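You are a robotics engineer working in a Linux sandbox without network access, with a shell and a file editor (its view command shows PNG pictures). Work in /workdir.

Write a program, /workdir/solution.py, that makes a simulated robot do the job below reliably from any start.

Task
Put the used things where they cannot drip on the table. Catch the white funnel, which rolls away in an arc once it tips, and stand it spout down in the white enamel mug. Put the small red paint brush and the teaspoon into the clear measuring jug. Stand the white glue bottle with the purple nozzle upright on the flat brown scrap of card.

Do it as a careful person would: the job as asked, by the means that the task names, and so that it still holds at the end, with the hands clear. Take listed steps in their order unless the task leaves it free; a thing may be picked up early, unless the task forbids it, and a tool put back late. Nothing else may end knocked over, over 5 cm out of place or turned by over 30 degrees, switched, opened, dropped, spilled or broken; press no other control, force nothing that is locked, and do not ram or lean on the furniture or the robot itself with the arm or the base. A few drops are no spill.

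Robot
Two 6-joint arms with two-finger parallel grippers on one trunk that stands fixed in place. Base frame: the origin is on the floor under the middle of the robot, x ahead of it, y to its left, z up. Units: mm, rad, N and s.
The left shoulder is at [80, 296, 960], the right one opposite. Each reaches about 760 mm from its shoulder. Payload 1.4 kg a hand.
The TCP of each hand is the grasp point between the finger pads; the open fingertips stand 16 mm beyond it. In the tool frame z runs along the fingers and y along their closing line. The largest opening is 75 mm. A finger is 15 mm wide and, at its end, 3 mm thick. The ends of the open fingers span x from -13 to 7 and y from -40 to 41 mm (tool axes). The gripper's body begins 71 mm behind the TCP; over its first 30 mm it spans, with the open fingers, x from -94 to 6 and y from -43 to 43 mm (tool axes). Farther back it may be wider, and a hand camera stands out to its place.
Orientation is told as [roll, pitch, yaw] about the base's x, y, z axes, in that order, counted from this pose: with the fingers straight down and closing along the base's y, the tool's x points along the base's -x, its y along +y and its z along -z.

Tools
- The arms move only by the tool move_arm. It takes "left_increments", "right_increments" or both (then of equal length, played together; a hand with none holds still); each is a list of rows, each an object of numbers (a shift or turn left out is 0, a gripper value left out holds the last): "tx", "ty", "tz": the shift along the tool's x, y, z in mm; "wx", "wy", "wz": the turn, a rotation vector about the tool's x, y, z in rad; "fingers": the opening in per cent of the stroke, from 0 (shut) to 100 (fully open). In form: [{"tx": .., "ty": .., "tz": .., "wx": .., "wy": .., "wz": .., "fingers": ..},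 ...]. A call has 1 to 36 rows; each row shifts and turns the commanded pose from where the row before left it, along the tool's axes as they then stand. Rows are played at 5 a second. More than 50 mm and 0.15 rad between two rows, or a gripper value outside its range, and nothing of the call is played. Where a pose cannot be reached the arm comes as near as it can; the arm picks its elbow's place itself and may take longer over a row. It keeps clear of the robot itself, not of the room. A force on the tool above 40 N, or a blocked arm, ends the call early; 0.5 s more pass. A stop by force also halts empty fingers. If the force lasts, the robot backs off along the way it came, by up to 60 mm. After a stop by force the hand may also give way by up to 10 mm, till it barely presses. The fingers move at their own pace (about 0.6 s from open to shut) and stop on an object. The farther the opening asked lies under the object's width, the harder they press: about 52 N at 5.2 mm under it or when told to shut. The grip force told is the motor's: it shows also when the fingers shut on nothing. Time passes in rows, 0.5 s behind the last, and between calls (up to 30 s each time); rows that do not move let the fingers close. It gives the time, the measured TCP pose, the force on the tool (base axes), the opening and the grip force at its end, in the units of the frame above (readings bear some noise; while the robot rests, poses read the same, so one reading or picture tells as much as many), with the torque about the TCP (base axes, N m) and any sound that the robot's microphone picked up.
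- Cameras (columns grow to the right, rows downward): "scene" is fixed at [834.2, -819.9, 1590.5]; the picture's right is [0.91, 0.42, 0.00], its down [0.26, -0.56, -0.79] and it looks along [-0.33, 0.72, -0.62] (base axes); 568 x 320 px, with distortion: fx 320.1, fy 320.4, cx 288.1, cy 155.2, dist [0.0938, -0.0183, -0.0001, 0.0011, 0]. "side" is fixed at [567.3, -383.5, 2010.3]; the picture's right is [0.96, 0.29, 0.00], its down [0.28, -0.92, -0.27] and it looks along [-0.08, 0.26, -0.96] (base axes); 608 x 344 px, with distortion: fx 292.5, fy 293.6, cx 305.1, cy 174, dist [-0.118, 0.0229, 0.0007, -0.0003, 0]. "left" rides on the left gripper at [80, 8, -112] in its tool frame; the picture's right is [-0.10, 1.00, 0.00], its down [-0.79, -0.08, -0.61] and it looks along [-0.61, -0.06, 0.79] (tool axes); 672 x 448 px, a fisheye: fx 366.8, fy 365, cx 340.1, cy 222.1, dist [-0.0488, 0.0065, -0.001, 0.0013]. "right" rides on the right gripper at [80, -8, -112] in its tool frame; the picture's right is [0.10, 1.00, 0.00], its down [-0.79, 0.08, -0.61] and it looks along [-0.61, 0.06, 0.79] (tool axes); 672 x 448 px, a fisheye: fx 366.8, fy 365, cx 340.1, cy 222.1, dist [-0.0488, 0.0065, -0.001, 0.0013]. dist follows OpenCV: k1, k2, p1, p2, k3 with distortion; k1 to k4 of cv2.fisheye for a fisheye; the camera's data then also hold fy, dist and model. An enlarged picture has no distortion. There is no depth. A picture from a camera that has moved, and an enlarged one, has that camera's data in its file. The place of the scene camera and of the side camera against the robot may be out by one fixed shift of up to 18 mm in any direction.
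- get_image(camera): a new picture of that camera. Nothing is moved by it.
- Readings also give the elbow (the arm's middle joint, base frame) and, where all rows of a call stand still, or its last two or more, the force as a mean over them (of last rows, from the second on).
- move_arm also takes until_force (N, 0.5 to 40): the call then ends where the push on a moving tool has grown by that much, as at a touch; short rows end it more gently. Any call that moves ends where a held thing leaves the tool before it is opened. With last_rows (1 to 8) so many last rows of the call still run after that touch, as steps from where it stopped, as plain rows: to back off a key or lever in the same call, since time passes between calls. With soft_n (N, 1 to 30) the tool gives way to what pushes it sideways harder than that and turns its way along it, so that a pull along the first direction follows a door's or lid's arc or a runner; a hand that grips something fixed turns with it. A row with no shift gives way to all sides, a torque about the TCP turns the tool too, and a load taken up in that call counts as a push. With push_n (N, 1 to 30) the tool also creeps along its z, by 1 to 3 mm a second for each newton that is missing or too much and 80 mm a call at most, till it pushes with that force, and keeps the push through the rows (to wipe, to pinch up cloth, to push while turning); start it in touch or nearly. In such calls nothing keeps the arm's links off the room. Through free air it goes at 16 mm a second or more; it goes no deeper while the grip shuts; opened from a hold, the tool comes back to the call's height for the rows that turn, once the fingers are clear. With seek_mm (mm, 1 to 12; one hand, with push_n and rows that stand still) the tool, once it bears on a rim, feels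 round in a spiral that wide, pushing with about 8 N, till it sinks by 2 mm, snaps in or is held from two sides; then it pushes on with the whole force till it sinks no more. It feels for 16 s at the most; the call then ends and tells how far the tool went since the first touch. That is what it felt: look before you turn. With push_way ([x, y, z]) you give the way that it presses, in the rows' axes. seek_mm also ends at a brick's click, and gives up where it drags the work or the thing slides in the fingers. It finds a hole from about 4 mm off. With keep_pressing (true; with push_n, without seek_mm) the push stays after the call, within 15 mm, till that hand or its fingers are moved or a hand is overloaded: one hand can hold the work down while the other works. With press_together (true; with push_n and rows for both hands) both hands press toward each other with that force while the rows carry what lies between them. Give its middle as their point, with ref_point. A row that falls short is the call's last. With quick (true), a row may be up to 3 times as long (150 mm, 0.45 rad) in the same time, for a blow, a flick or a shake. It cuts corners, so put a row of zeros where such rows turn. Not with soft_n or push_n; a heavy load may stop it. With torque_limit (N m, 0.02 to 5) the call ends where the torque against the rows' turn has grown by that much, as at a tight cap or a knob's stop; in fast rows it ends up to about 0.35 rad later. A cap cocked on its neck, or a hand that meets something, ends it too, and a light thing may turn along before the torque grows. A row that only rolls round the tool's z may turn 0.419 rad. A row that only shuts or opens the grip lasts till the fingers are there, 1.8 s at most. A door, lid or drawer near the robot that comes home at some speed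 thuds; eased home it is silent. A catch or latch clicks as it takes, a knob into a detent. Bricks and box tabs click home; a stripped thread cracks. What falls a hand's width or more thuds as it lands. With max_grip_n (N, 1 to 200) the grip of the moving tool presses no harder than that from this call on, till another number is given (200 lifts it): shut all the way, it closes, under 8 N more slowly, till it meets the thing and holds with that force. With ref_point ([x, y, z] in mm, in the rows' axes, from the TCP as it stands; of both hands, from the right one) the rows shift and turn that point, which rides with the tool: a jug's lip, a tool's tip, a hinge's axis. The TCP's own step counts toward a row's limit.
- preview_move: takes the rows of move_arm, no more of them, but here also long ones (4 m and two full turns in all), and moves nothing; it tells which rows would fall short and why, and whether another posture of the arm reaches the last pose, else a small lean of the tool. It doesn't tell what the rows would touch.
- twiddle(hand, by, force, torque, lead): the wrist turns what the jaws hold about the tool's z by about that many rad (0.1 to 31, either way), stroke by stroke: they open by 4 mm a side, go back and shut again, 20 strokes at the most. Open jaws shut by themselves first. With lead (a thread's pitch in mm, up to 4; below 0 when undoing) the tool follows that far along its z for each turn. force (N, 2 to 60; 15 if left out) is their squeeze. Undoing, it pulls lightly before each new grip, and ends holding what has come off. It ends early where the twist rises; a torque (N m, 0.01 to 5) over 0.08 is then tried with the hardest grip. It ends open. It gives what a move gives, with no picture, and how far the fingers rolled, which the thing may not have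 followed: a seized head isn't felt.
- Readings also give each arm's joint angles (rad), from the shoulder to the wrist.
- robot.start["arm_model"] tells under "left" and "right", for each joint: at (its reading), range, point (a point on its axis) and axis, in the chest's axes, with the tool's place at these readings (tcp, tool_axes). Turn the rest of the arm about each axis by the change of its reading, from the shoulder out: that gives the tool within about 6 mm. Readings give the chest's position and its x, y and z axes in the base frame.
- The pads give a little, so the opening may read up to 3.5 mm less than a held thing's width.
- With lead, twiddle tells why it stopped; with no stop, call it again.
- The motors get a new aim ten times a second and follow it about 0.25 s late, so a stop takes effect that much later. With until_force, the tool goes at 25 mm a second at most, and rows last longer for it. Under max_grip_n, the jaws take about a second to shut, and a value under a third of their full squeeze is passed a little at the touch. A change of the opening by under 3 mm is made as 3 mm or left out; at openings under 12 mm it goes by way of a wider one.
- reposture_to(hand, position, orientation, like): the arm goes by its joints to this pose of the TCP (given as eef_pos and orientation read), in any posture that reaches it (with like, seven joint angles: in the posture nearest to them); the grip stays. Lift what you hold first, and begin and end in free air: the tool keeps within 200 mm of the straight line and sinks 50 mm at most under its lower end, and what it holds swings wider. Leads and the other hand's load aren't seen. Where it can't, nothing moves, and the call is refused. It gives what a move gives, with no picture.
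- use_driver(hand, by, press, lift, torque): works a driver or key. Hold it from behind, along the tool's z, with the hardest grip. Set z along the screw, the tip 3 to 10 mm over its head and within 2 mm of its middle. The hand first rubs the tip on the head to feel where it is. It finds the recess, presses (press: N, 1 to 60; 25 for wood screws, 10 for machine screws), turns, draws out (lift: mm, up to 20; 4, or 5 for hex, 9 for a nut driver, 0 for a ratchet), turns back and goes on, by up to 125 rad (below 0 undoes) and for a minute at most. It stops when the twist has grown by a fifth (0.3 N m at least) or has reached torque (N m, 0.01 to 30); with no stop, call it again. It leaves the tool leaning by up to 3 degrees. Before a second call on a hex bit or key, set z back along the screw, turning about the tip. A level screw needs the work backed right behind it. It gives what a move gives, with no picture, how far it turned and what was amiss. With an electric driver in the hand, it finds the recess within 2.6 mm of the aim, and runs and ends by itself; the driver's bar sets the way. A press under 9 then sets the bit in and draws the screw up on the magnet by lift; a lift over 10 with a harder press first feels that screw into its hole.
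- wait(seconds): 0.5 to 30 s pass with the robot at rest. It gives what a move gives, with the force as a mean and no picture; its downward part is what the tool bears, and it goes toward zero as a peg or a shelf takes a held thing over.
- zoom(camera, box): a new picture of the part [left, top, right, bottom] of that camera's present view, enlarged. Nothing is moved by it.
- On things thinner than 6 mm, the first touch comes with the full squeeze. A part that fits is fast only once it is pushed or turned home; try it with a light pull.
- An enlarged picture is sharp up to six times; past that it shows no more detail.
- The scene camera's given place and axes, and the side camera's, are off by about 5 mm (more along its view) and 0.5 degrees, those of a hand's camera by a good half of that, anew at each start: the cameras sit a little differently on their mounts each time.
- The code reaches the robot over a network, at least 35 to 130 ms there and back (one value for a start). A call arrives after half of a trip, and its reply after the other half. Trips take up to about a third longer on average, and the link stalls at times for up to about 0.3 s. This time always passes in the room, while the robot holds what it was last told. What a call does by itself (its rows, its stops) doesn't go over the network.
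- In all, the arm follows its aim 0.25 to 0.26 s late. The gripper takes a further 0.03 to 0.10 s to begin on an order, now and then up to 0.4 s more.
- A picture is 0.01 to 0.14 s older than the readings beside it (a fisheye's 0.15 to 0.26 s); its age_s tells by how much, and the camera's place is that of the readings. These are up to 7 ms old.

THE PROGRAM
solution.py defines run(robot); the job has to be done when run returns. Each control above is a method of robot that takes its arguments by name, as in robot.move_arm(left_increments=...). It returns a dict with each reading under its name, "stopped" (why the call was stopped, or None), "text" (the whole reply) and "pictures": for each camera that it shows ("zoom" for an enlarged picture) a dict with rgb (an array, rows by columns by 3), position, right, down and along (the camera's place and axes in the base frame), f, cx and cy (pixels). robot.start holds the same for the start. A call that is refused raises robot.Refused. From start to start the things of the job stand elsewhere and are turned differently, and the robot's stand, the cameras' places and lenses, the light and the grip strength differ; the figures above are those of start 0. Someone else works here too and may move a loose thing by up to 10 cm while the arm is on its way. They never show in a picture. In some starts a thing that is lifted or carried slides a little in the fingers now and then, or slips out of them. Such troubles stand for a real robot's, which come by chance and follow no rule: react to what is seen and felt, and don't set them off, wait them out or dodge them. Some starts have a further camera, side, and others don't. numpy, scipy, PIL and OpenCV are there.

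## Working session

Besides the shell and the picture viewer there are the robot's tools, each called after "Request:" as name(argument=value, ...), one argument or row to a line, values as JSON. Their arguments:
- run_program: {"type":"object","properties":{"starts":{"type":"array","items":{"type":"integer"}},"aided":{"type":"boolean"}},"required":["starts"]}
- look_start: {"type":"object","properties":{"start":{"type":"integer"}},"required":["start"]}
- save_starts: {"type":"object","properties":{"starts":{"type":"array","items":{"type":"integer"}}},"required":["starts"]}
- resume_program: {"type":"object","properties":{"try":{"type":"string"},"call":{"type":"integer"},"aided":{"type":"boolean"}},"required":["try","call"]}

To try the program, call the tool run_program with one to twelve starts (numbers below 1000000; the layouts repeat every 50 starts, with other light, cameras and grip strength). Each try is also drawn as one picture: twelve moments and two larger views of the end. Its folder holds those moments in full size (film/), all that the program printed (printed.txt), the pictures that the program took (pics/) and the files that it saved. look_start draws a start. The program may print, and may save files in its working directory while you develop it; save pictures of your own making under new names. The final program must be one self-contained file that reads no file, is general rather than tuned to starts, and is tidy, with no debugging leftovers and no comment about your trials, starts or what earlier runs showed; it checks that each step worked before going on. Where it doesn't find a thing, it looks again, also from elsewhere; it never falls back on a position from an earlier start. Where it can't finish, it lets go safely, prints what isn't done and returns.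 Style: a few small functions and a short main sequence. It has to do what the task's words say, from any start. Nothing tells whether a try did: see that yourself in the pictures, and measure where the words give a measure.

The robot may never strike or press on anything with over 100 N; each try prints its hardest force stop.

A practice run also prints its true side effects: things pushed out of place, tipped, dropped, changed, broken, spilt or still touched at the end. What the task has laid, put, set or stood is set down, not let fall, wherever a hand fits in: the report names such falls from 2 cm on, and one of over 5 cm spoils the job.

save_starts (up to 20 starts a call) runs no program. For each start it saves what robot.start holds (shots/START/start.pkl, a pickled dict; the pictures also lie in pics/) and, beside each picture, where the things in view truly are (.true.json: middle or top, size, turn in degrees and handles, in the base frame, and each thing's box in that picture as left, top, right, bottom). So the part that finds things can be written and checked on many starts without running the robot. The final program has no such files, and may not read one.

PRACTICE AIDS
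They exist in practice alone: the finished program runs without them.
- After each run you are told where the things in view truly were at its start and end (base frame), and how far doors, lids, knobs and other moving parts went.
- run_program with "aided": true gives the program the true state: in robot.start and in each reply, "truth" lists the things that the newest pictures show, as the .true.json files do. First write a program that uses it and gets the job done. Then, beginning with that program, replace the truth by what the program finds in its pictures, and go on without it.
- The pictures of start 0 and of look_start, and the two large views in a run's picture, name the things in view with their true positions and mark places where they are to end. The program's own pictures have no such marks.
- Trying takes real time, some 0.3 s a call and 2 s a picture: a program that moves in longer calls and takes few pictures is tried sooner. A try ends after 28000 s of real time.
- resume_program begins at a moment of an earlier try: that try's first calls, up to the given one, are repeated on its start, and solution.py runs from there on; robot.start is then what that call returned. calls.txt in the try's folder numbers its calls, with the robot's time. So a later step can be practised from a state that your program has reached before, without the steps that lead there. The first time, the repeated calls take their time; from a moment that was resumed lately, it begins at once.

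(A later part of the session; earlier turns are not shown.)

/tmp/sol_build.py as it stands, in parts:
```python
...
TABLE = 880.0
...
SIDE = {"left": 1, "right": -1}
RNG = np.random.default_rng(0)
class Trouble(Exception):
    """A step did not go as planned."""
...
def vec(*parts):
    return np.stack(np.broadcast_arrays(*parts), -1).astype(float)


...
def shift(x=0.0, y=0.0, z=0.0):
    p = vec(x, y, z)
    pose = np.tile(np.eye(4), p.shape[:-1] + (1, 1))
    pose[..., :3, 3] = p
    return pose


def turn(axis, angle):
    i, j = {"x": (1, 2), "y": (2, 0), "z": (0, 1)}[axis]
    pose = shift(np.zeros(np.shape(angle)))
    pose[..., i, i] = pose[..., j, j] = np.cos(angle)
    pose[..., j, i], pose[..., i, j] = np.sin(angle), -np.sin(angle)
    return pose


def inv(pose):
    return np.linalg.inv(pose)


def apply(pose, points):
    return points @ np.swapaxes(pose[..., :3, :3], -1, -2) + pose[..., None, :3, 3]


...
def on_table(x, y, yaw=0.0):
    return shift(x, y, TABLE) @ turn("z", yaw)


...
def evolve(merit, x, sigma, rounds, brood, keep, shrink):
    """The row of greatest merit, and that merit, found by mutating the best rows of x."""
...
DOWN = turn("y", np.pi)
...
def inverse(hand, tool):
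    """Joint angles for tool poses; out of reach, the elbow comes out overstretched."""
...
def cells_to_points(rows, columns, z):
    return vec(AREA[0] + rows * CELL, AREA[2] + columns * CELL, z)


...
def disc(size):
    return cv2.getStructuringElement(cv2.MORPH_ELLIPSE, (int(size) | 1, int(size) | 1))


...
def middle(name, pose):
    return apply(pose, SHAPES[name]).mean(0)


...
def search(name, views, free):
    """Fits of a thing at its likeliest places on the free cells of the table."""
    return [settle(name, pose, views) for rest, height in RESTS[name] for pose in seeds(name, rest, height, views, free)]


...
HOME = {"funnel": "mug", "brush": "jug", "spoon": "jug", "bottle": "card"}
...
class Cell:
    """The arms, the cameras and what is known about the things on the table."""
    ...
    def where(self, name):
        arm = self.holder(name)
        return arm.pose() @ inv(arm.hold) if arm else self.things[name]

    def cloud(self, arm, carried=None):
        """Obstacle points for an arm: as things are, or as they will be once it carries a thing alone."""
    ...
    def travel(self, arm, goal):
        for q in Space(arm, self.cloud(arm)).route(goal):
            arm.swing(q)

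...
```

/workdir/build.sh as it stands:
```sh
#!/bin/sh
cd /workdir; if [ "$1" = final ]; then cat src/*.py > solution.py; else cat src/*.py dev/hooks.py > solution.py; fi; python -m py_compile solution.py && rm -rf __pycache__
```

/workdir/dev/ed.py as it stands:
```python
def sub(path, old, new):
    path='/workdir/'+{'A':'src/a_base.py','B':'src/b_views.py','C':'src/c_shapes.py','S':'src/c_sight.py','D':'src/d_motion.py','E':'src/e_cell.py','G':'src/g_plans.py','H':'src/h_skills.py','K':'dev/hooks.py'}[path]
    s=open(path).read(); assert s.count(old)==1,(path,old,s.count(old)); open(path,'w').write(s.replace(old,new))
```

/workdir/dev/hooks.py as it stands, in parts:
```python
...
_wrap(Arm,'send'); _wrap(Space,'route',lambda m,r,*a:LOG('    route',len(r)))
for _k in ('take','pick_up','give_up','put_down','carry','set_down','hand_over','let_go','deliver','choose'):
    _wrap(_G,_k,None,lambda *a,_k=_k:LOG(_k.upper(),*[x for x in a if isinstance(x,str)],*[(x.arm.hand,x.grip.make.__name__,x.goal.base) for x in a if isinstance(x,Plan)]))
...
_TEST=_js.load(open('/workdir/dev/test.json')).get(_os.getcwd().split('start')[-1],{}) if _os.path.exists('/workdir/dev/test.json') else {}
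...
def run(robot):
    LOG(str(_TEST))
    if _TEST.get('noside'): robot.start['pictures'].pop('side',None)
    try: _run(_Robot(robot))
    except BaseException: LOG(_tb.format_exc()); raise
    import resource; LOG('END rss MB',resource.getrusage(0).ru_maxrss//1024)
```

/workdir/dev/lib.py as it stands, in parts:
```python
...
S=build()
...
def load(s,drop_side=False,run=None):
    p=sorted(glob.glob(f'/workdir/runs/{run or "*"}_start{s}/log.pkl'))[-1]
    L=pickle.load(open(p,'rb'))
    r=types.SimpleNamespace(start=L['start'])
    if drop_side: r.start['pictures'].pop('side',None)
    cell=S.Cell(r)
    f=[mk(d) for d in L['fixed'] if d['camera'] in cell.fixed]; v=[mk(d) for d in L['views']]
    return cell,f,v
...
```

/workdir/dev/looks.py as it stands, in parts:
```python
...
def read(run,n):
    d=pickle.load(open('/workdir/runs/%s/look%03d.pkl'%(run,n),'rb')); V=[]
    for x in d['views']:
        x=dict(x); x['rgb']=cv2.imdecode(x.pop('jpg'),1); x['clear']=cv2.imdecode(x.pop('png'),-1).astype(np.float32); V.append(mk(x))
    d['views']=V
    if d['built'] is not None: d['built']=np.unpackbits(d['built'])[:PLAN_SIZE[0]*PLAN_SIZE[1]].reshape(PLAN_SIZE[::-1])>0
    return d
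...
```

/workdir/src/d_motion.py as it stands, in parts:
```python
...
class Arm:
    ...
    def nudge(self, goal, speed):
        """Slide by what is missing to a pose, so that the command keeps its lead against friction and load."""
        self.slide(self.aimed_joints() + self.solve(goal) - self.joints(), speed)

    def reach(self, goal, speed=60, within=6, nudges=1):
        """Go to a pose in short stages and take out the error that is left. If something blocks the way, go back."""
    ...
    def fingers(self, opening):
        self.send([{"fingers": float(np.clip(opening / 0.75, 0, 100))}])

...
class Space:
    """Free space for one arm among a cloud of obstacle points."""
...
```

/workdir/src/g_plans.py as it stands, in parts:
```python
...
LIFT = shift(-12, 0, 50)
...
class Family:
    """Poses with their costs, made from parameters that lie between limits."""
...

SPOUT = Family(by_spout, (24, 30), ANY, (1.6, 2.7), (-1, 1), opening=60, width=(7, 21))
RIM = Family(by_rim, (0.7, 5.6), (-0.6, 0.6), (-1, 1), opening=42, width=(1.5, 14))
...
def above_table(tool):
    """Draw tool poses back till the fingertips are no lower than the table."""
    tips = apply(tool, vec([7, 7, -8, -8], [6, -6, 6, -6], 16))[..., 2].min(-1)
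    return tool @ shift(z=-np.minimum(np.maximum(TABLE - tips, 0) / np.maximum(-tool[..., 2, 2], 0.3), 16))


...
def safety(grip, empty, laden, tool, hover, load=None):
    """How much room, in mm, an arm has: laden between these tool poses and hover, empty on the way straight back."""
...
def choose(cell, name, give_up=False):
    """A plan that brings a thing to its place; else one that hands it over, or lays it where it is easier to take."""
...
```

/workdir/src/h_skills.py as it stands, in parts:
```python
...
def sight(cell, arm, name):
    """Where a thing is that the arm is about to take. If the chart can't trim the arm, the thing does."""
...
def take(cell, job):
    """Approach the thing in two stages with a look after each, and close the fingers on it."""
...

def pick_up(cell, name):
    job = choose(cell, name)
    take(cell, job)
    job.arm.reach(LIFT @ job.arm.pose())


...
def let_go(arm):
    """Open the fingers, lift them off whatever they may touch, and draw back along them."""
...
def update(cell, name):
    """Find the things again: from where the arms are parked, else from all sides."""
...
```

Request:
run_program(
  starts=[226,227,229,231,236,241,242,245],
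  aided=true,
)

```text
start 226: the program ran to its end; ended at 813 s after 658 calls; force stops 0; side effects: none; picture: runs/030_start226/film.png
truly, at the start (base frame, mm): funnel middle [530.0, 140.0, 942.0], turned 90.0 degrees; enamel mug middle [535.0, 295.0, 920.0], turned 94.0 degrees; paint brush middle [399.0, -259.0, 887.0], turned 98.0 degrees; measuring jug middle [559.0, -182.0, 952.0], turned 0.0 degrees; teaspoon middle [526.0, 31.0, 887.0], turned 171.0 degrees; glue bottle middle [395.0, 237.0, 967.0], turned 89.0 degrees; scrap card middle [679.0, 190.0, 881.0], turned -90.0 degrees; sanding block middle [430.0, -550.0, 895.0], turned -90.0 degrees; cotton rag middle [711.0, -500.0, 881.0], its own corners [[640.0, -400.0, 881.0], [627.0, -587.0, 882.0], [777.0, -592.0, 888.0], [787.0, -410.0, 883.0]], 95% lying open
truly, at the end (base frame, mm): funnel middle [527.0, 287.0, 946.0], turned 136.0 degrees; enamel mug middle [535.0, 295.0, 920.0], turned 94.0 degrees; paint brush middle [581.0, -174.0, 971.0], turned -176.0 degrees; measuring jug middle [559.0, -182.0, 952.0], turned 0.0 degrees; teaspoon middle [550.0, -166.0, 945.0], turned -123.0 degrees; glue bottle middle [681.0, 199.0, 970.0], turned 132.0 degrees; scrap card middle [679.0, 190.0, 881.0], turned -90.0 degrees; sanding block middle [430.0, -550.0, 895.0], turned -90.0 degrees
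truly, parts that move: cooler latch turns from 0 (shut) to 90 (open) degrees: -0 at the start, -0 to -0 on the way, -0 at the end; tool case clasp turns from 0 (shut) to 75 (open) degrees: 0 at the start, 0 to 0 on the way, 0 at the end; cooler lid turns from 0 (shut) to 100 (open) degrees: -0 at the start, -0 to -0 on the way, -0 at the end; drain end carrying handle turns from 0 (shut) to 168 (open) degrees: -0 at the start, -0 to -0 on the way, -0 at the end
g funnel - forced drop
g brush - the right arm stopped: stopped in row 9 (right hand): the held thing left the tool; the commanded pose is now the measured one

start 227: the program ran to its end; ended at 619 s after 501 calls; force stops 0; side effects: none; picture: runs/030_start227/film.png
truly, at the start (base frame, mm): funnel middle [559.0, -40.0, 942.0], turned 64.0 degrees; enamel mug middle [540.0, 168.0, 920.0], turned -36.0 degrees; paint brush middle [417.0, -532.0, 887.0], turned -108.0 degrees; measuring jug middle [634.0, -416.0, 952.0], turned 51.0 degrees; teaspoon middle [565.0, -237.0, 887.0], turned -24.0 degrees; glue bottle middle [418.0, 59.0, 967.0], turned -6.0 degrees; scrap card middle [729.0, -60.0, 881.0], turned -90.0 degrees
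truly, at the end (base frame, mm): funnel middle [517.0, 176.0, 946.0], turned -159.0 degrees; enamel mug middle [540.0, 168.0, 920.0], turned -36.0 degrees; paint brush middle [662.0, -431.0, 970.0], turned -179.0 degrees; measuring jug middle [634.0, -416.0, 952.0], turned 51.0 degrees; teaspoon middle [625.0, -435.0, 944.0], turned -179.0 degrees; glue bottle middle [730.0, -60.0, 970.0], turned 18.0 degrees; scrap card middle [729.0, -60.0, 881.0], turned -90.0 degrees
truly, parts that move: cooler latch turns from 0 (shut) to 90 (open) degrees: -0 at the start, -0 to -0 on the way, -0 at the end; tool case clasp turns from 0 (shut) to 75 (open) degrees: 0 at the start, 0 to 0 on the way, 0 at the end; tool case lid turns from 0 (shut) to 105 (open) degrees: -0 at the start, -0 to -0 on the way, -0 at the end; plain end carrying handle turns from 0 (shut) to 168 (open) degrees: -0 at the start, -0 to -0 on the way, -0 at the end; cooler lid turns from 0 (shut) to 100 (open) degrees: -0 at the start, -0 to -0 on the way, -0 at the end; drain end carrying handle turns from 0 (shut) to 168 (open) degrees: -0 at the start, -0 to -0 on the way, -0 at the end
g bottle - forced drop

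start 229: the program ran to its end; ended at 502 s after 492 calls; force stops 0; side effects: none; picture: runs/030_start229/film.png
truly, at the start (base frame, mm): funnel middle [470.0, 93.0, 942.0], turned 154.0 degrees; enamel mug middle [549.0, 406.0, 920.0], turned -136.0 degrees; paint brush middle [424.0, -257.0, 887.0], turned -79.0 degrees; measuring jug middle [726.0, -316.0, 952.0], turned 49.0 degrees; teaspoon middle [500.0, -62.0, 887.0], turned -144.0 degrees; glue bottle middle [461.0, 233.0, 967.0], turned -132.0 degrees; scrap card middle [729.0, 140.0, 881.0], turned -90.0 degrees; sanding block middle [480.0, -600.0, 895.0], turned -90.0 degrees
truly, at the end (base frame, mm): funnel middle [554.0, 422.0, 946.0], turned 132.0 degrees; enamel mug middle [549.0, 406.0, 920.0], turned -136.0 degrees; paint brush middle [749.0, -333.0, 969.0], turned -180.0 degrees; measuring jug middle [726.0, -316.0, 952.0], turned 49.0 degrees; teaspoon middle [727.0, -332.0, 949.0], turned -173.0 degrees; glue bottle middle [730.0, 144.0, 970.0], turned 167.0 degrees; scrap card middle [729.0, 140.0, 881.0], turned -90.0 degrees; sanding block middle [480.0, -600.0, 895.0], turned -90.0 degrees
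truly, parts that move: cooler latch turns from 0 (shut) to 90 (open) degrees: -0 at the start, -0 to -0 on the way, -0 at the end; plain end carrying handle turns from 0 (shut) to 168 (open) degrees: -0 at the start, -0 to -0 on the way, -0 at the end; tool case clasp turns from 0 (shut) to 75 (open) degrees: 0 at the start, 0 to 0 on the way, 0 at the end; cooler lid turns from 0 (shut) to 100 (open) degrees: -0 at the start, -0 to -0 on the way, -0 at the end; drain end carrying handle turns from 0 (shut) to 168 (open) degrees: -0 at the start, -0 to -0 on the way, -0 at the end

start 231: the program ran to its end; ended at 439 s after 412 calls; force stops 0; side effects: none; picture: runs/030_start231/film.png
truly, at the start (base frame, mm): funnel middle [546.0, 56.0, 942.0], turned 145.0 degrees; enamel mug middle [606.0, 273.0, 920.0], turned 173.0 degrees; paint brush middle [451.0, -465.0, 887.0], turned 56.0 degrees; measuring jug middle [688.0, -428.0, 952.0], turned -103.0 degrees; teaspoon middle [498.0, -204.0, 887.0], turned -71.0 degrees; glue bottle middle [415.0, 304.0, 967.0], turned 108.0 degrees; scrap card middle [729.0, 40.0, 881.0], turned -90.0 degrees; sanding block middle [480.0, -700.0, 895.0], turned -90.0 degrees
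truly, at the end (base frame, mm): funnel middle [606.0, 263.0, 946.0], turned -138.0 degrees; enamel mug middle [606.0, 273.0, 920.0], turned 173.0 degrees; paint brush middle [726.0, -415.0, 970.0], turned -180.0 degrees; measuring jug middle [688.0, -428.0, 952.0], turned -103.0 degrees; teaspoon middle [702.0, -427.0, 944.0], turned 160.0 degrees; glue bottle middle [731.0, 43.0, 970.0], turned 90.0 degrees; scrap card middle [729.0, 40.0, 881.0], turned -90.0 degrees
truly, parts that move: cooler latch turns from 0 (shut) to 90 (open) degrees: -0 at the start, -0 to -0 on the way, -0 at the end; tool case lid turns from 0 (shut) to 105 (open) degrees: -0 at the start, -0 to -0 on the way, -0 at the end; tool case clasp turns from 0 (shut) to 75 (open) degrees: 0 at the start, 0 to 0 on the way, 0 at the end; plain end carrying handle turns from 0 (shut) to 168 (open) degrees: -0 at the start, -0 to -0 on the way, -0 at the end; cooler lid turns from 0 (shut) to 100 (open) degrees: -0 at the start, -0 to -0 on the way, -0 at the end; drain end carrying handle turns from 0 (shut) to 168 (open) degrees: -0 at the start, -0 to -0 on the way, -0 at the end

start 236: the program ran to its end; ended at 652 s after 529 calls; force stops 0; side effects: none; picture: runs/030_start236/film.png
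truly, at the start (base frame, mm): funnel middle [614.0, -24.0, 942.0], turned -88.0 degrees; enamel mug middle [570.0, 367.0, 920.0], turned 38.0 degrees; paint brush middle [469.0, -328.0, 887.0], turned 73.0 degrees; measuring jug middle [626.0, -334.0, 952.0], turned 119.0 degrees; teaspoon middle [481.0, -1.0, 887.0], turned 85.0 degrees; glue bottle middle [434.0, 221.0, 967.0], turned -22.0 degrees; scrap card middle [729.0, 90.0, 881.0], turned -90.0 degrees; sanding block middle [480.0, -650.0, 895.0], turned -90.0 degrees
truly, at the end (base frame, mm): funnel middle [550.0, 366.0, 946.0], turned 139.0 degrees; enamel mug middle [570.0, 367.0, 920.0], turned 38.0 degrees; paint brush middle [668.0, -345.0, 970.0], turned -180.0 degrees; measuring jug middle [626.0, -334.0, 952.0], turned 119.0 degrees; teaspoon middle [652.0, -362.0, 947.0], turned 143.0 degrees; glue bottle middle [729.0, 89.0, 970.0], turned -16.0 degrees; scrap card middle [729.0, 90.0, 881.0], turned -90.0 degrees
truly, parts that move: cooler latch turns from 0 (shut) to 90 (open) degrees: -0 at the start, -0 to -0 on the way, -0 at the end; tool case clasp turns from 0 (shut) to 75 (open) degrees: 0 at the start, 0 to 0 on the way, 0 at the end; plain end carrying handle turns from 0 (shut) to 168 (open) degrees: -0 at the start, -0 to -0 on the way, -0 at the end; tool case lid turns from 0 (shut) to 105 (open) degrees: -0 at the start, -0 to -0 on the way, -0 at the end; cooler lid turns from 0 (shut) to 100 (open) degrees: -0 at the start, -0 to -0 on the way, -0 at the end; drain end carrying handle turns from 0 (shut) to 168 (open) degrees: -0 at the start, -0 to -0 on the way, -0 at the end
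g spoon - the right arm stopped: stopped in row 7 (right hand): the held thing left the tool; the commanded pose is now the measured one

start 241: the program ran to its end; ended at 493 s after 451 calls; force stops 0; side effects: none; picture: runs/030_start241/film.png
truly, at the start (base frame, mm): funnel middle [602.0, 156.0, 942.0], turned -153.0 degrees; enamel mug middle [635.0, 372.0, 920.0], turned -132.0 degrees; paint brush middle [440.0, -249.0, 887.0], turned -105.0 degrees; measuring jug middle [682.0, -351.0, 952.0], turned -168.0 degrees; teaspoon middle [597.0, -50.0, 887.0], turned -144.0 degrees; glue bottle middle [432.0, 238.0, 967.0], turned 91.0 degrees; scrap card middle [729.0, 140.0, 881.0], turned -90.0 degrees; sanding block middle [480.0, -600.0, 895.0], turned -90.0 degrees
truly, at the end (base frame, mm): funnel middle [638.0, 378.0, 946.0], turned -138.0 degrees; enamel mug middle [635.0, 372.0, 920.0], turned -132.0 degrees; paint brush middle [726.0, -364.0, 970.0], turned 167.0 degrees; measuring jug middle [682.0, -351.0, 952.0], turned -168.0 degrees; teaspoon middle [702.0, -339.0, 933.0], turned -177.0 degrees; glue bottle middle [732.0, 143.0, 970.0], turned 59.0 degrees; scrap card middle [729.0, 140.0, 881.0], turned -90.0 degrees; sanding block middle [480.0, -600.0, 895.0], turned -90.0 degrees
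truly, parts that move: cooler latch turns from 0 (shut) to 90 (open) degrees: -0 at the start, -0 to -0 on the way, -0 at the end; tool case clasp turns from 0 (shut) to 75 (open) degrees: 0 at the start, 0 to 0 on the way, 0 at the end; plain end carrying handle turns from 0 (shut) to 168 (open) degrees: -0 at the start, -0 to -0 on the way, -0 at the end; cooler lid turns from 0 (shut) to 100 (open) degrees: -0 at the start, -0 to -0 on the way, -0 at the end; tool case lid turns from 0 (shut) to 105 (open) degrees: -0 at the start, -0 to -0 on the way, -0 at the end; drain end carrying handle turns from 0 (shut) to 168 (open) degrees: -0 at the start, -0 to -0 on the way, -0 at the end

start 242: the program ran to its end; ended at 694 s after 753 calls; force stops 0; side effects: none; picture: runs/030_start242/film.png
truly, at the start (base frame, mm): funnel middle [574.0, 51.0, 942.0], turned -12.0 degrees; enamel mug middle [574.0, 206.0, 920.0], turned 74.0 degrees; paint brush middle [440.0, -459.0, 887.0], turned -38.0 degrees; measuring jug middle [715.0, -397.0, 952.0], turned -127.0 degrees; teaspoon middle [511.0, -176.0, 887.0], turned -30.0 degrees; glue bottle middle [411.0, 308.0, 967.0], turned 136.0 degrees; scrap card middle [729.0, 40.0, 881.0], turned -90.0 degrees; sanding block middle [480.0, -700.0, 895.0], turned -90.0 degrees
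truly, at the end (base frame, mm): funnel middle [573.0, 185.0, 946.0], turned -61.0 degrees; enamel mug middle [574.0, 206.0, 920.0], turned 74.0 degrees; paint brush middle [754.0, -387.0, 968.0], turned 178.0 degrees; measuring jug middle [715.0, -397.0, 952.0], turned -127.0 degrees; teaspoon middle [718.0, -532.0, 888.0], turned 85.0 degrees; glue bottle middle [732.0, 45.0, 970.0], turned 167.0 degrees; scrap card middle [729.0, 40.0, 881.0], turned -90.0 degrees
truly, parts that move: cooler latch turns from 0 (shut) to 90 (open) degrees: -0 at the start, -0 to -0 on the way, -0 at the end; tool case clasp turns from 0 (shut) to 75 (open) degrees: 0 at the start, 0 to 0 on the way, 0 at the end; plain end carrying handle turns from 0 (shut) to 168 (open) degrees: -0 at the start, -0 to -0 on the way, -0 at the end; tool case lid turns from 0 (shut) to 105 (open) degrees: -0 at the start, -0 to -0 on the way, -0 at the end; cooler lid turns from 0 (shut) to 100 (open) degrees: -0 at the start, -0 to -0 on the way, -0 at the end; drain end carrying handle turns from 0 (shut) to 168 (open) degrees: -0 at the start, -0 to -0 on the way, -0 at the end
g spoon - the right arm stopped: stopped in row 27 (right hand): the held thing left the tool; the commanded pose is now the measured one
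g spoon - no way to move the spoon
g spoon - no way to move the spoon
g spoon - no way to move the spoon
g spoon - no way to move the spoon
g spoon - no way to move the spoon
g spoon - no way to move the spoon
g spoon - no way to move the spoon
g spoon - no way to move the spoon
g spoon - no way to move the spoon
g spoon - no way to move the spoon
g spoon - no way to move the spoon
g spoon - no way to move the spoon
Not done: the spoon is not in its place.

start 245: the program ran to its end; ended at 740 s after 631 calls; force stops 0; side effects: none; picture: runs/030_start245/film.png
truly, at the start (base frame, mm): funnel middle [540.0, 2.0, 942.0], turned 173.0 degrees; enamel mug middle [590.0, 396.0, 920.0], turned -52.0 degrees; paint brush middle [434.0, -350.0, 887.0], turned -82.0 degrees; measuring jug middle [633.0, -250.0, 952.0], turned -14.0 degrees; teaspoon middle [391.0, 33.0, 887.0], turned 131.0 degrees; glue bottle middle [399.0, 191.0, 967.0], turned 69.0 degrees; scrap card middle [679.0, 140.0, 881.0], turned -90.0 degrees; sanding block middle [430.0, -600.0, 895.0], turned -90.0 degrees
truly, at the end (base frame, mm): funnel middle [575.0, 398.0, 946.0], turned -127.0 degrees; enamel mug middle [590.0, 396.0, 920.0], turned -52.0 degrees; paint brush middle [656.0, -247.0, 970.0], turned -179.0 degrees; measuring jug middle [633.0, -250.0, 952.0], turned -14.0 degrees; teaspoon middle [628.0, -230.0, 944.0], turned -144.0 degrees; glue bottle middle [680.0, 142.0, 970.0], turned 73.0 degrees; scrap card middle [679.0, 140.0, 881.0], turned -90.0 degrees; sanding block middle [430.0, -600.0, 895.0], turned -90.0 degrees
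truly, parts that move: cooler latch turns from 0 (shut) to 90 (open) degrees: -0 at the start, -0 to -0 on the way, -0 at the end; tool case clasp turns from 0 (shut) to 75 (open) degrees: 0 at the start, 0 to 0 on the way, 0 at the end; plain end carrying handle turns from 0 (shut) to 168 (open) degrees: -0 at the start, -0 to -0 on the way, -0 at the end; tool case lid turns from 0 (shut) to 105 (open) degrees: -0 at the start, -0 to -0 on the way, -0 at the end; cooler lid turns from 0 (shut) to 100 (open) degrees: -0 at the start, -0 to -0 on the way, -0 at the end; drain end carrying handle turns from 0 (shut) to 168 (open) degrees: -0 at the start, -0 to -0 on the way, -0 at the end
g brush - the right arm stopped: stopped in row 7 (right hand): the held thing left the tool; the commanded pose is now the measured one
g spoon - the right arm stopped: stopped in row 6 (right hand): the held thing left the tool; the commanded pose is now the measured one
g spoon - the fingers missed the spoon
g spoon - the spoon has moved
```

View /workdir/runs/030_start242/film.png

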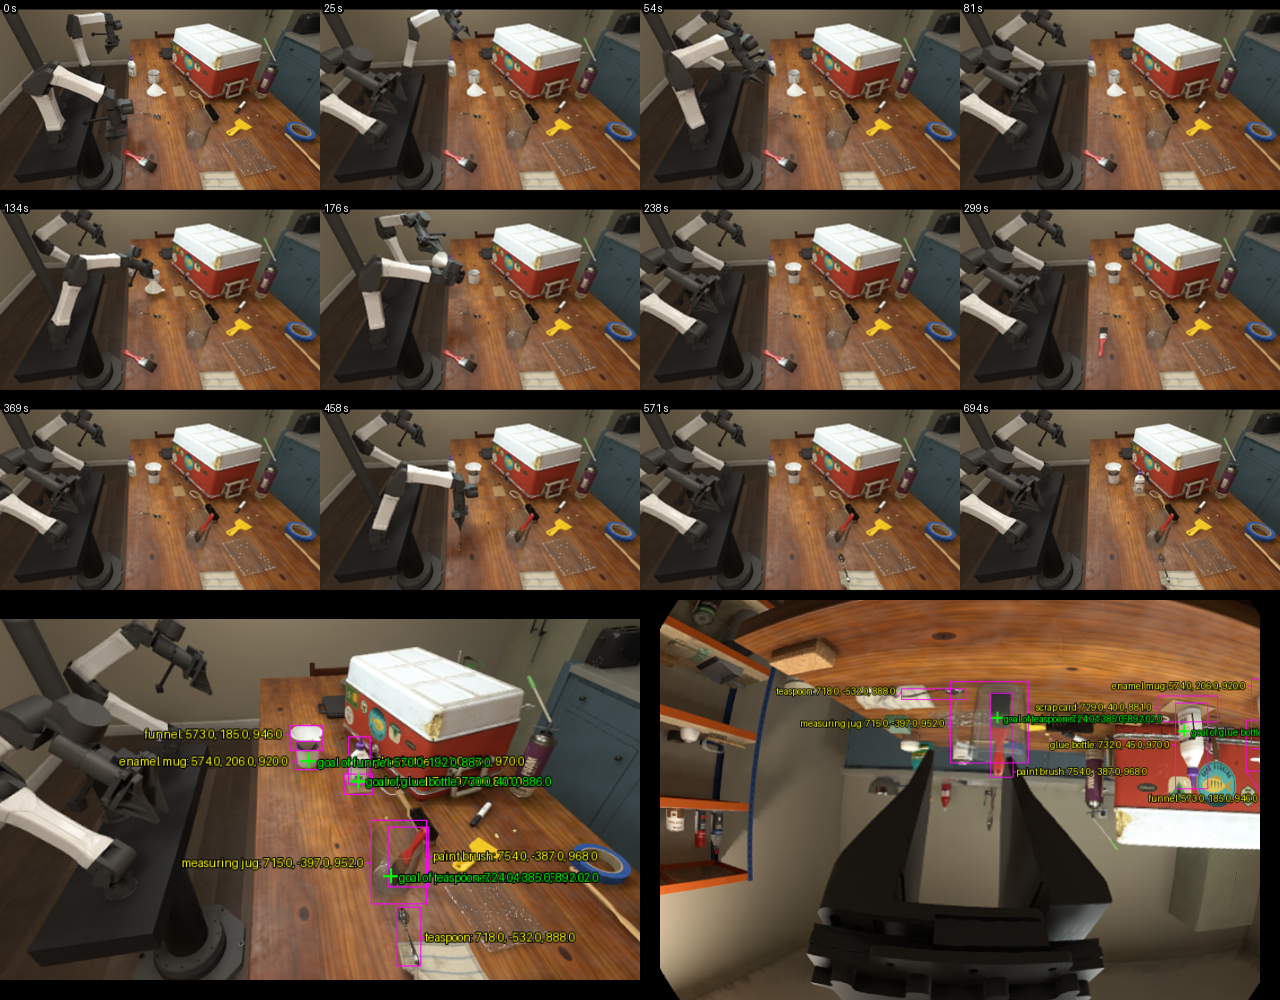

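```bash
cd /workdir; echo '{}' > dev/test.json; grep -B16 -A22 "TROUBLE in send" runs/030_start242/log.txt | cut -c1-200; grep -n "move_arm" runs/030_start242/calls.txt | sed -n 1,2p | cut -c1-200; grep -n "left the tool" runs/030_start242/calls.txt | cut -c1-300; echo; grep -B14 -A3 "missed" runs/030_start245/log.txt | cut -c1-200
```

```text
 442  681    displ right 0.55 0.56 [0.3 2.5 1.3]
 446  683     reach r [0.1 -1.9 1.2] gap 2.3 bias [-0.3 0.9 -0.5 0.4 -0.5 -0.4]
 448  688   look 33 take sight 4 l [-3.7 -1.5 0.7] r [-0.1 0.7 -2.4]
 448  688    locate spoon 0.66  moved 0.6 err [10.2 -0.4 -0.3] true tilt 13 yaw -99.0 low -3
 448  688    displ right 0.61 0.61 [-0.0 -0.1 -0.0]
 452  690     reach r [0.2 0.9 2.0] gap 2.2 bias [-0.2 0.2 -0.1 -0.0 -0.2 0.0]
 455  692     reach r [-0.5 -0.4 -4.6] gap 4.6 bias [-0.4 1.0 0.7 -0.9 0.1 -0.3]
 456  692     fingers r 0 1.20
 459  695     reach r [1.5 -0.6 1.3] gap 2.1 bias [0.0 -0.7 -1.1 0.5 -0.5 0.2]
 459  695 CARRY spoon
 461  700   look 34 deliver carry 4 l [-4.0 -1.4 1.5] r [-0.3 -0.6 -2.2]
 461  700    hold spoon w 0.90 m 0.37 0.37 0.38 0.39 0.37 0.35 0.31 0.33 change [-5.6 -3.1 -2.2] [0.6 0.1 -1.6] err [11.2 7.1 3.9] true tilt 83 yaw -99.0 low 37 est tilt 89
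 461  700 CHOOSE spoon
 461  702  plan spoon right by_handle jug 17.09 tool z [0.0 -0.2 -1.0] [0.9 -0.1 -0.4] down [722 -385 900] [0.2 -0.0 1.0]
 461  702     route 2
 461  710    SOUND heard thud
 470  710 !! TROUBLE in send : the right arm stopped: stopped in row 27 (right hand): the held thing left the tool; the commanded pose is now the measured one
 470  710 DELIVER spoon
 471  710     fingers r 0 0.00
 471  710 LET_GO
 472  711     fingers r 32 32.10
 475  713     route 1
 479  722     route 1
 489  729     route 1
 493  733     route 1
 499  738     route 1
 506  743     route 1
 509  746     route 1
 515  749     route 1
 523  755     route 1
 528  759     route 1
 534  763     route 1
 540  768     route 1
 544  772     route 1
 550  775 survey dumped 35 24 uncharted 0
 550  776    locate jug 0.58  moved 0.8 err [8.1 2.2 1.5] true tilt 0 yaw -127.0 low 0
 550  776    locate bottle 0.56  moved 0.4 err [6.1 0.5 0.5] true tilt 0 yaw 136.0 low 0
 550  784    locate spoon 0.57 first 0.50 false 0.30 [729 -515 887] err [10.1 3.7 0.4] true tilt 176 yaw 85.0 low -3
 550  785    locate card 0.70  moved 0.0 err [8.2 3.4 1.0] true tilt 0 yaw -90.0 low 0
1:1 1.2 s move_arm
2:2 4.2 s move_arm

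 510  707  plan spoon right by_handle jug 13.60 tool z [0.1 -0.0 -1.0] [0.7 0.6 -0.5] down [596 -261 900] [0.3 0.3 0.9]
 510  707 TAKE ('right', 'by_handle', 'jug')
 523  711     fingers r 32 31.90
 523  711     route 1
 532  718   look 26 take sight 4 l [-3.4 -0.1 2.9] r [3.2 -3.3 -1.6]
 532  718    locate spoon 0.58  moved 1.4 err [10.9 -17.3 -1.6] true tilt 176 yaw 129.0 low -3
 532  718    displ right 0.64 0.64 [-0.7 1.2 -1.9]
 535  719     reach r [0.0 0.4 2.0] gap 2.1 bias [0.0 0.3 0.1 -0.0 -0.6 0.3]
 538  723   look 27 take sight 4 l [-4.1 -0.1 3.2] r [2.1 -2.4 -1.9]
 538  723    locate spoon 0.57  moved 0.9 err [11.5 -17.9 -1.6] true tilt 176 yaw 129.0 low -3
 538  723    displ right 0.67 0.68 [-2.0 2.7 -0.9]
 539  724     reach r [-0.1 -0.7 1.5] gap 1.7 bias [-0.0 -0.7 1.5 -0.9 -0.5 -0.4]
 542  725     reach r [0.4 -1.2 -5.8] gap 5.9 bias [-0.4 0.7 1.7 -1.1 -0.2 -0.6]
 542  726     fingers r 0 27.10
 542  726 !! TROUBLE in take : the fingers missed the spoon
 542  726 DELIVER spoon
 542  726 LET_GO
 544  727     fingers r 32 31.90
```

```bash
cd /workdir; python - <<'E'
import glob,re
rows=[]
for f in sorted(glob.glob('/workdir/runs/019*/log.txt')+glob.glob('/workdir/runs/0[23]*/log.txt')):
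    L=open(f).read().split('\n'); name=None; cur=None
    for i,l in enumerate(L):
        w=l.split()
        if len(w)<3: continue
        if w[2]=='DELIVER': name=w[3]
        if name!='spoon': continue
        if w[2]=='TAKE': cur=dict(run=f.split('/')[-2][:3]+'/'+f.split('/')[-2][9:],w=None,out=[],tilt=None,pl=plan,hw=[]); rows.append(cur)
        if w[2]=='plan': plan=re.search(r'tool z (\[.*?\])',l).group(1)
        if cur is None: continue
        if w[2]=='locate' and w[3]=='spoon' and cur['w'] is None and 'true tilt' in l: cur['tilt']=l.split('true tilt ')[1].split()[0]
        if w[2]=='reach' and cur['w'] is None: cur['reach']=re.search(r'\[.*?\]',l).group(0)
        if w[2]=='fingers' and w[4]=='0' and cur['w'] is None: cur['w']=float(w[5])
        if w[2]=='hold' and not cur['out']: cur['hw'].append(w[5][:-1]+'/'+(l.split('true tilt ')[1].split()[0] if 'true tilt' in l else '?'))
        if 'TROUBLE' in l and not cur['out']: cur['out'].append('SLIP' if 'left the tool' in l else l.split(':')[-1][:22])
        if w[2]=='LET_GO' and not cur['out']: cur['out'].append('ok')
rows=[r for r in rows if r['w'] is not None]
import collections
print(len(rows),collections.Counter((r['w']<3.5,r['out'][0] if r['out'] else '-') for r in rows))
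for r in rows:
    if r['w']<5.5 or r['w']>10 or r['out']!=['ok']: print(r['run'],r['w'],'tilt',r['tilt'],r['reach'],r['hw'][:2],r['out'])
print(sorted(r['w'] for r in rows))
E
```

```text
128 Counter({(False, 'ok'): 101, (False, 'SLIP'): 16, (True, ' the fingers missed th'): 4, (True, 'ok'): 3, (False, ' the force on the tool'): 1, (False, ' the spoon does not ke'): 1, (True, 'SLIP'): 1, (False, ' the fingers missed th'): 1})
019/22 7.9 tilt 5 [-0.8 -0.6 -6.4] ['7.9/4', '7.9/91'] [' the force on the tool']
019/26 7.5 tilt 5 [0.4 -0.7 -4.3] [] ['SLIP']
019/26 6.6 tilt 18 [2.0 -1.4 -10.8] [] ['SLIP']
019/27 0.8 tilt 5 [-0.3 -0.2 -4.8] [] [' the fingers missed th']
019/41 8.0 tilt 5 [-1.5 1.6 -4.6] [] ['SLIP']
020/49 7.7 tilt 0 [0.9 -0.8 -4.5] ['7.7/13'] ['SLIP']
020/7 6.9 tilt 0 [-1.5 0.5 -5.4] [] ['SLIP']
021/11 7.2 tilt 0 [1.1 -0.2 -5.7] [] ['SLIP']
021/12 1.4 tilt 0 [-0.4 0.1 -8.0] [] [' the fingers missed th']
021/12 1.8 tilt 13 [-0.6 -0.5 -8.4] [] [' the fingers missed th']
021/12 1.8 tilt 13 [0.7 0.6 -7.8] [] [' the fingers missed th']
022/119 8.0 tilt 0 [-1.2 0.5 -4.1] ['8.0/1', '7.9/102'] [' the spoon does not ke']
022/121 7.8 tilt 0 [-2.3 -0.1 -4.3] ['7.8/1'] ['SLIP']
025/123 8.0 tilt 5 [-0.2 -0.4 -5.6] [] ['SLIP']
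025/123 7.4 tilt 13 [0.5 -0.0 -4.7] [] ['SLIP']
025/130 1.6 tilt 0 [1.2 0.6 -10.3] ['1.6/85', '1.6/92'] ['ok']
025/134 1.4 tilt 0 [1.2 -1.3 -8.6] ['1.4/87', '1.4/87'] ['ok']
027/138 6.7 tilt 5 [0.7 0.2 -2.9] ['6.7/5'] ['SLIP']
027/138 7.5 tilt 13 [-1.4 0.0 -4.1] ['7.5/13', '7.0/97'] ['SLIP']
028/148 6.7 tilt 5 [1.0 -0.5 -4.0] [] ['SLIP']
029/201 7.4 tilt 0 [1.4 1.8 -5.6] ['7.4/11'] ['SLIP']
029/201 1.9 tilt 13 [-0.1 0.7 -3.6] ['1.6/88', '1.6/93'] ['ok']
029/213 7.6 tilt 5 [-0.5 -0.4 -4.7] ['7.6/14'] ['SLIP']
030/236 6.9 tilt 0 [0.7 1.5 -5.8] [] ['SLIP']
030/242 1.2 tilt 13 [-0.5 -0.4 -4.6] ['0.9/83'] ['SLIP']
030/245 7.7 tilt 0 [0.2 -0.6 -5.6] ['7.7/20'] ['SLIP']
030/245 27.1 tilt 176 [0.4 -1.2 -5.8] [] [' the fingers missed th']
[0.8, 1.2, 1.4, 1.4, 1.6, 1.8, 1.8, 1.9, 6.2, 6.2, 6.4, 6.5, 6.5, 6.6, 6.6, 6.6, 6.6, 6.6, 6.6, 6.6, 6.6, 6.7, 6.7, 6.7, 6.7, 6.7, 6.7, 6.7, 6.7, 6.8, 6.8, 6.9, 6.9, 6.9, 7.0, 7.0, 7.0, 7.0, 7.0, 7.0, 7.0, 7.0, 7.1, 7.1, 7.1, 7.2, 7.2, 7.2, 7.2, 7.4, 7.4, 7.4, 7.4, 7.4, 7.5, 7.5, 7.5, 7.5, 7.6, 7.6, 7.6, 7.6, 7.6, 7.6, 7.6, 7.6, 7.7, 7.7, 7.7, 7.7, 7.7, 7.7, 7.7, 7.7, 7.7, 7.8, 7.8, 7.8, 7.8, 7.8, 7.8, 7.8, 7.8, 7.8, 7.8, 7.8, 7.8, 7.8, 7.8, 7.8, 7.8, 7.8, 7.8, 7.8, 7.8, 7.8, 7.8, 7.8, 7.8, 7.8, 7.8, 7.9, 7.9, 7.9, 7.9, 7.9, 7.9, 8.0, 8.0, 8.0, 8.0, 8.0, 8.0, 8.0, 8.0, 8.0, 8.0, 8.0, 8.0, 8.0, 8.1, 8.1, 8.1, 8.1, 8.2, 8.2, 8.3, 27.1]
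```

```bash
cd /workdir; cp -r src /tmp/src_030; cd dev; python - <<'E'
from ed import sub
s=open('../src/g_plans.py').read()
s+='''

def plan_rake(cell, arm, name):
    """Tool poses between which shut fingertips, pressed on a flat thing, draw it toward the arm."""
    def make(station, swerve, tilt, roll):
        x, y, _ = apply(cell.things[name], vec(0, 0, station)).T
        spot = on_table(x, y, np.arctan2(y - 300 * SIDE[arm.hand], x - 60) + swerve)
        tool = above_table(spot @ shift(12) @ turn("y", -tilt) @ DOWN @ turn("z", roll) @ shift(z=-16))
        room = safety(SHUT, space, space, tool, end := spot @ shift(-100) @ inv(spot) @ tool)
        return np.where(room > 3, 100, 0) + room - 0.15 * abs(station - 70) - 8 * (tilt + abs(swerve)), tool, end

    space, strokes = Space(arm, cell.cloud(arm, name)), Family(make, (20, 135), (-0.9, 0.9), (0.2, 1.15), (-2, 2))
    x, merit = evolve(lambda x: strokes(x)[0], RNG.uniform(size=(1500, 4)), 0.18, 15, 120, 12, 0.8)
    if merit < 50:
        raise Trouble(f"the {name} lies out of reach")
    return [poses[0] for poses in strokes(x[None])[1:]]
'''
open('../src/g_plans.py','w').write(s)
sub('G','''SPOUT = Family(''','''SHUT = Family(None, opening=0, width=0)
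SPOUT = Family(''')
sub('H','''def pick_up(cell, name):
    job = choose(cell, name)
    take(cell, job)
''','''def rake(cell, name):
    """Draw a flat thing nearer that lies where no grip gets at it."""
    arm = cell.arms["left" if middle(name, cell.things[name])[1] > 0 else "right"]
    tool, end = plan_rake(cell, arm, name)
    arm.fingers(0)
    cell.travel(arm, inverse(arm.hand, shift(z=40) @ tool))
    arm.grip = SHUT
    sight(cell, arm, name)
    arm.reach(tool, 40)
    arm.nudge(end, 40)
    let_go(arm)


def pick_up(cell, name):
    try:
        job = choose(cell, name)
    except Trouble:
        if HOME[name] == "jug":
            rake(cell, name)
        raise
    take(cell, job)
''')
sub('K',"for _k in ('take',","for _k in ('rake','take',")
sub('K',"""    if _TEST.get('noside')""","""    if _TEST.get('only'):
        for n in list(HOME):
            if n not in _TEST['only']: HOME.pop(n)
    if 'left' not in robot.start.get('pictures',{}):
        robot.start['pictures']={}
        for c in ('left','right','scene','side'):
            try: robot.start['pictures'].update(robot.get_image(camera=c)['pictures'])
            except robot.Refused: pass
    if _TEST.get('noside')""")
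E
cat > /tmp/t2.py <<'E'
import sys; sys.path.insert(0,'/workdir/dev')
from looks import *
import types
d=read('030_start242',35)
st=pickle.load(open('/workdir/shots/42/start.pkl','rb'))
cell=S.Cell(types.SimpleNamespace(start=st)); cell.things=dict(read('030_start242',36)['things']); cell.built=d['built']
rows, columns = np.nonzero((cell.built > cv2.erode(cell.built.astype(np.uint8), disc(15)))[::6, ::6])
cell.fixtures = np.vstack([cells_to_points(6 * rows, 6 * columns, TABLE + z) for z in range(0, 370, 10)])
arm=cell.arms['right']; P=cell.things['spoon']; print(middle('spoon',P),P[:3,2])
for dx,dy in((0,0),(25,0),(50,0),(0,280),(40,280),(70,280)):
    cell.things['spoon']=shift(dx,dy)@P; t=time.time()
    try:
        a,b=S.plan_rake(cell,arm,'spoon'); print(dx,dy,a[:3,3],a[:3,2],a[:3,1],b[:3,3],inverse('right',a),inverse('right',shift(z=40)@a)[2],'%.1fs'%(time.time()-t))
    except Trouble as e: print(dx,dy,e)
E
export OMP_NUM_THREADS=1; python /tmp/t2.py; awk '$2>468 && $2<481' ../runs/030_start242/calls.txt
```

```text
[ 728.92 -514.53  886.82] [-0.04 -1.    0.07]
0 0 [ 718.79 -526.68  895.22] [ 0.78 -0.27 -0.57] [0.6  0.03 0.8 ] [ 624.28 -494.02  895.22] [-0.41  1.11  0.84  0.23  0.06  1.3 ] 0.7237455374170794 0.5s
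25 0 [ 737.69 -524.45  894.82] [ 0.84 -0.29 -0.46] [0.54 0.28 0.8 ] [ 643.21 -491.7   894.82] [-0.39  1.16  0.82  0.07  0.05  1.1 ] 0.7254541190660482 0.4s
50 0 [ 761.86 -514.86  893.07] [ 0.89 -0.2  -0.41] [0.46 0.38 0.8 ] [ 664.33 -492.78  893.07] [-0.38  1.33  0.52  0.14  0.14  1.01] 0.23767433070079516 0.2s
0 280 [ 724.96 -250.21  895.68] [ 0.69  0.05 -0.72] [-0.72 -0.06 -0.7 ] [ 625.25 -257.87  895.68] [ 0.15  1.06  0.84  0.48 -0.05 -1.52] 0.6856787972202545 0.7s
40 280 [ 757.22 -250.92  895.17] [ 0.83  0.06 -0.55] [-0.55  0.22 -0.81] [ 657.47 -257.96  895.17] [ 0.15  1.11  0.85  0.19 -0.06 -1.27] 0.7400483168080428 0.7s
70 280 [ 781.44 -250.06  893.97] [ 0.9   0.06 -0.44] [-0.42  0.41 -0.81] [ 681.63 -256.36  893.97] [ 0.14  1.21  0.74  0.07 -0.07 -1.09] 0.6372432511310058 0.6s
426 470.2 s move_arm
427 471.0 s move_arm
428 472.2 s move_arm
429 473.4 s move_arm
430 475.4 s move_arm
431 479.1 s move_arm
432 479.1 s zoom
433 479.2 s zoom
434 479.3 s zoom
435 479.4 s zoom
436 479.6 s zoom
437 479.7 s zoom
438 479.8 s zoom
439 479.9 s zoom
440 479.9 s zoom
441 480.1 s zoom
442 480.1 s zoom
443 480.2 s zoom
444 480.3 s zoom
445 480.4 s zoom
```

```bash
cd /workdir/dev; python - <<'E'
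from ed import sub
sub('H',"inverse(arm.hand, shift(z=40) @ tool)","inverse(arm.hand, LIFT @ tool)")
E
echo '{"242":{"only":["spoon"]}}' > test.json; cd ..; ./build.sh
```

```text
(no output)
```

Request:
resume_program(
  try="030_start242",
  call=431,
  aided=true,
)

```text
start 242: the program ran to its end; ended at 987 s after 486 calls; force stops 0; side effects: none; picture: runs/031_start242/film.png
truly, at the start (base frame, mm): funnel middle [574.0, 51.0, 942.0], turned -12.0 degrees; enamel mug middle [574.0, 206.0, 920.0], turned 74.0 degrees; paint brush middle [440.0, -459.0, 887.0], turned -38.0 degrees; measuring jug middle [715.0, -397.0, 952.0], turned -127.0 degrees; teaspoon middle [511.0, -176.0, 887.0], turned -30.0 degrees; glue bottle middle [411.0, 308.0, 967.0], turned 136.0 degrees; scrap card middle [729.0, 40.0, 881.0], turned -90.0 degrees; sanding block middle [480.0, -700.0, 895.0], turned -90.0 degrees
truly, at the end (base frame, mm): funnel middle [573.0, 185.0, 946.0], turned -61.0 degrees; enamel mug middle [574.0, 206.0, 920.0], turned 74.0 degrees; paint brush middle [754.0, -387.0, 968.0], turned 178.0 degrees; measuring jug middle [715.0, -397.0, 952.0], turned -127.0 degrees; teaspoon middle [733.0, -532.0, 888.0], turned 107.0 degrees; glue bottle middle [411.0, 308.0, 967.0], turned 136.0 degrees; scrap card middle [729.0, 40.0, 881.0], turned -90.0 degrees
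truly, parts that move: cooler latch turns from 0 (shut) to 90 (open) degrees: -0 at the start, -0 to -0 on the way, -0 at the end; tool case lid turns from 0 (shut) to 105 (open) degrees: -0 at the start, -0 to -0 on the way, -0 at the end; tool case clasp turns from 0 (shut) to 75 (open) degrees: 0 at the start, 0 to 0 on the way, 0 at the end; plain end carrying handle turns from 0 (shut) to 168 (open) degrees: -0 at the start, -0 to -0 on the way, -0 at the end; dial turns from 0 (shut) to 355 (open) degrees: 0 at the start, 0 to 0 on the way, 0 at the end
g spoon - no way to move the spoon
g spoon - no way to move the spoon
g spoon - no way to move the spoon
g spoon - no way to move the spoon
g spoon - no way to move the spoon
g spoon - no way to move the spoon
g spoon - no way to move the spoon
g spoon - no way to move the spoon
g spoon - no way to move the spoon
g spoon - no way to move the spoon
g spoon - no way to move the spoon
g spoon - no way to move the spoon
g spoon - no way to move the spoon
g spoon - no way to move the spoon
Not done: the spoon is not in its place.
```

```bash
cd /workdir; grep -E "RAKE|reach|locate spoon|displ|look" runs/031_start242/log.txt | cut -c1-170 | head -36; cd dev; export OMP_NUM_THREADS=1; python looks.py 031_start242 2,3,4,30 right,side spoon
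```

```text
 556  377    locate spoon 0.58 first 0.49 false 0.30 [729 -515 887] err [10.1 3.5 0.4] true tilt 176 yaw 85.0 low -3
 556  378 RAKE spoon
 590  398   look 2 rake sight 4 l [-2.9 -1.3 0.9] r [-2.1 0.5 -2.8]
 590  398    locate spoon 0.62  moved 0.9 err [10.1 4.4 0.4] true tilt 176 yaw 85.0 low -3
 590  398    displ right 0.62 0.62 [1.8 0.4 -1.7]
 593  399     reach r [0.5 0.5 -1.1] gap 1.3 bias [-0.2 2.2 -5.2 2.0 -0.2 0.1]
 608  414   look 3 deliver update 16 l [-3.3 -2.1 0.8] r [-1.6 -1.2 3.7]
 608  414    locate spoon 0.57  moved 1.7 err [9.0 2.0 0.4] true tilt 176 yaw 84.0 low -3
 608  415 RAKE spoon
 620  423   look 4 rake sight 4 l [-3.3 -1.7 1.1] r [-2.0 0.7 -2.8]
 620  423    locate spoon 0.61  moved 1.9 err [9.4 3.8 0.4] true tilt 176 yaw 84.0 low -3
 620  423    displ right 0.60 0.62 [1.0 0.5 -0.9]
 622  424     reach r [1.5 0.5 -1.0] gap 1.8 bias [-0.1 2.5 -5.7 2.2 -0.5 0.4]
 637  438   look 5 deliver update 16 l [-3.1 -2.0 0.8] r [-0.3 -1.4 3.8]
 637  439    locate spoon 0.55  moved 2.2 err [9.0 1.6 0.4] true tilt 176 yaw 84.0 low -3
 637  439 RAKE spoon
 649  447   look 6 rake sight 4 l [-3.1 -1.5 0.8] r [-1.9 0.2 -2.7]
 649  447    locate spoon 0.61  moved 2.2 err [9.1 3.8 0.4] true tilt 176 yaw 84.0 low -3
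 649  447    displ right 0.61 0.61 [2.3 0.1 -1.7]
 652  449     reach r [2.0 -0.1 3.0] gap 3.6 bias [-0.2 2.2 -4.6 1.3 -0.1 0.1]
 667  466   look 7 deliver update 16 l [-3.4 -1.5 0.8] r [-1.4 -1.4 3.8]
 667  467    locate spoon 0.58  moved 4.4 err [11.4 5.6 2.4] true tilt 157 yaw 92.0 low -12
 667  468 RAKE spoon
 678  476   look 8 rake sight 4 l [-3.3 -1.4 0.7] r [-1.8 0.5 -2.6]
 678  476    locate spoon 0.58  moved 2.0 err [11.7 3.7 2.4] true tilt 157 yaw 92.0 low -12
 678  477    displ right 0.53 0.53 [0.9 -0.8 -0.6]
 681  478     reach r [3.4 0.1 2.7] gap 4.3 bias [-0.1 2.4 -5.2 1.3 0.2 0.4]
 696  495   look 9 deliver update 16 l [-3.5 -1.8 0.9] r [-1.4 -0.3 3.2]
 696  496    locate spoon 0.57  moved 1.7 err [9.7 4.2 0.4] true tilt 176 yaw 90.0 low -3
 696  497 RAKE spoon
 707  505   look 10 rake sight 4 l [-3.3 -1.3 1.1] r [-2.1 1.1 -2.6]
 707  505    locate spoon 0.59  moved 1.5 err [9.2 5.6 0.4] true tilt 176 yaw 90.0 low -3
 707  505    displ right 0.63 0.63 [3.9 -1.4 -2.6]
 710  506     reach r [1.4 1.4 -3.9] gap 4.4 bias [-0.1 2.8 -5.4 2.0 -0.1 0.1]
 725  522   look 11 deliver update 16 l [-3.4 -1.6 1.0] r [-1.3 -1.2 3.5]
 725  522    locate spoon 0.57  moved 1.1 err [10.4 4.6 0.4] true tilt 176 yaw 90.0 low -3Traceback (most recent call last):
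  File "/workdir/dev/looks.py", line 12, in <module>
    d=read(sys.argv[1],n); cams=sys.argv[3].split(',') if len(sys.argv)>3 else None
  File "/workdir/dev/looks.py", line 3, in read
    d=pickle.load(open('/workdir/runs/%s/look%03d.pkl'%(run,n),'rb')); V=[]
                  ~~~~^^^^^^^^^^^^^^^^^^^^^^^^^^^^^^^^^^^^^^^^^^^^^^
FileNotFoundError: [Errno 2] No such file or directory: '/workdir/runs/031_start242/look030.pkl'
```

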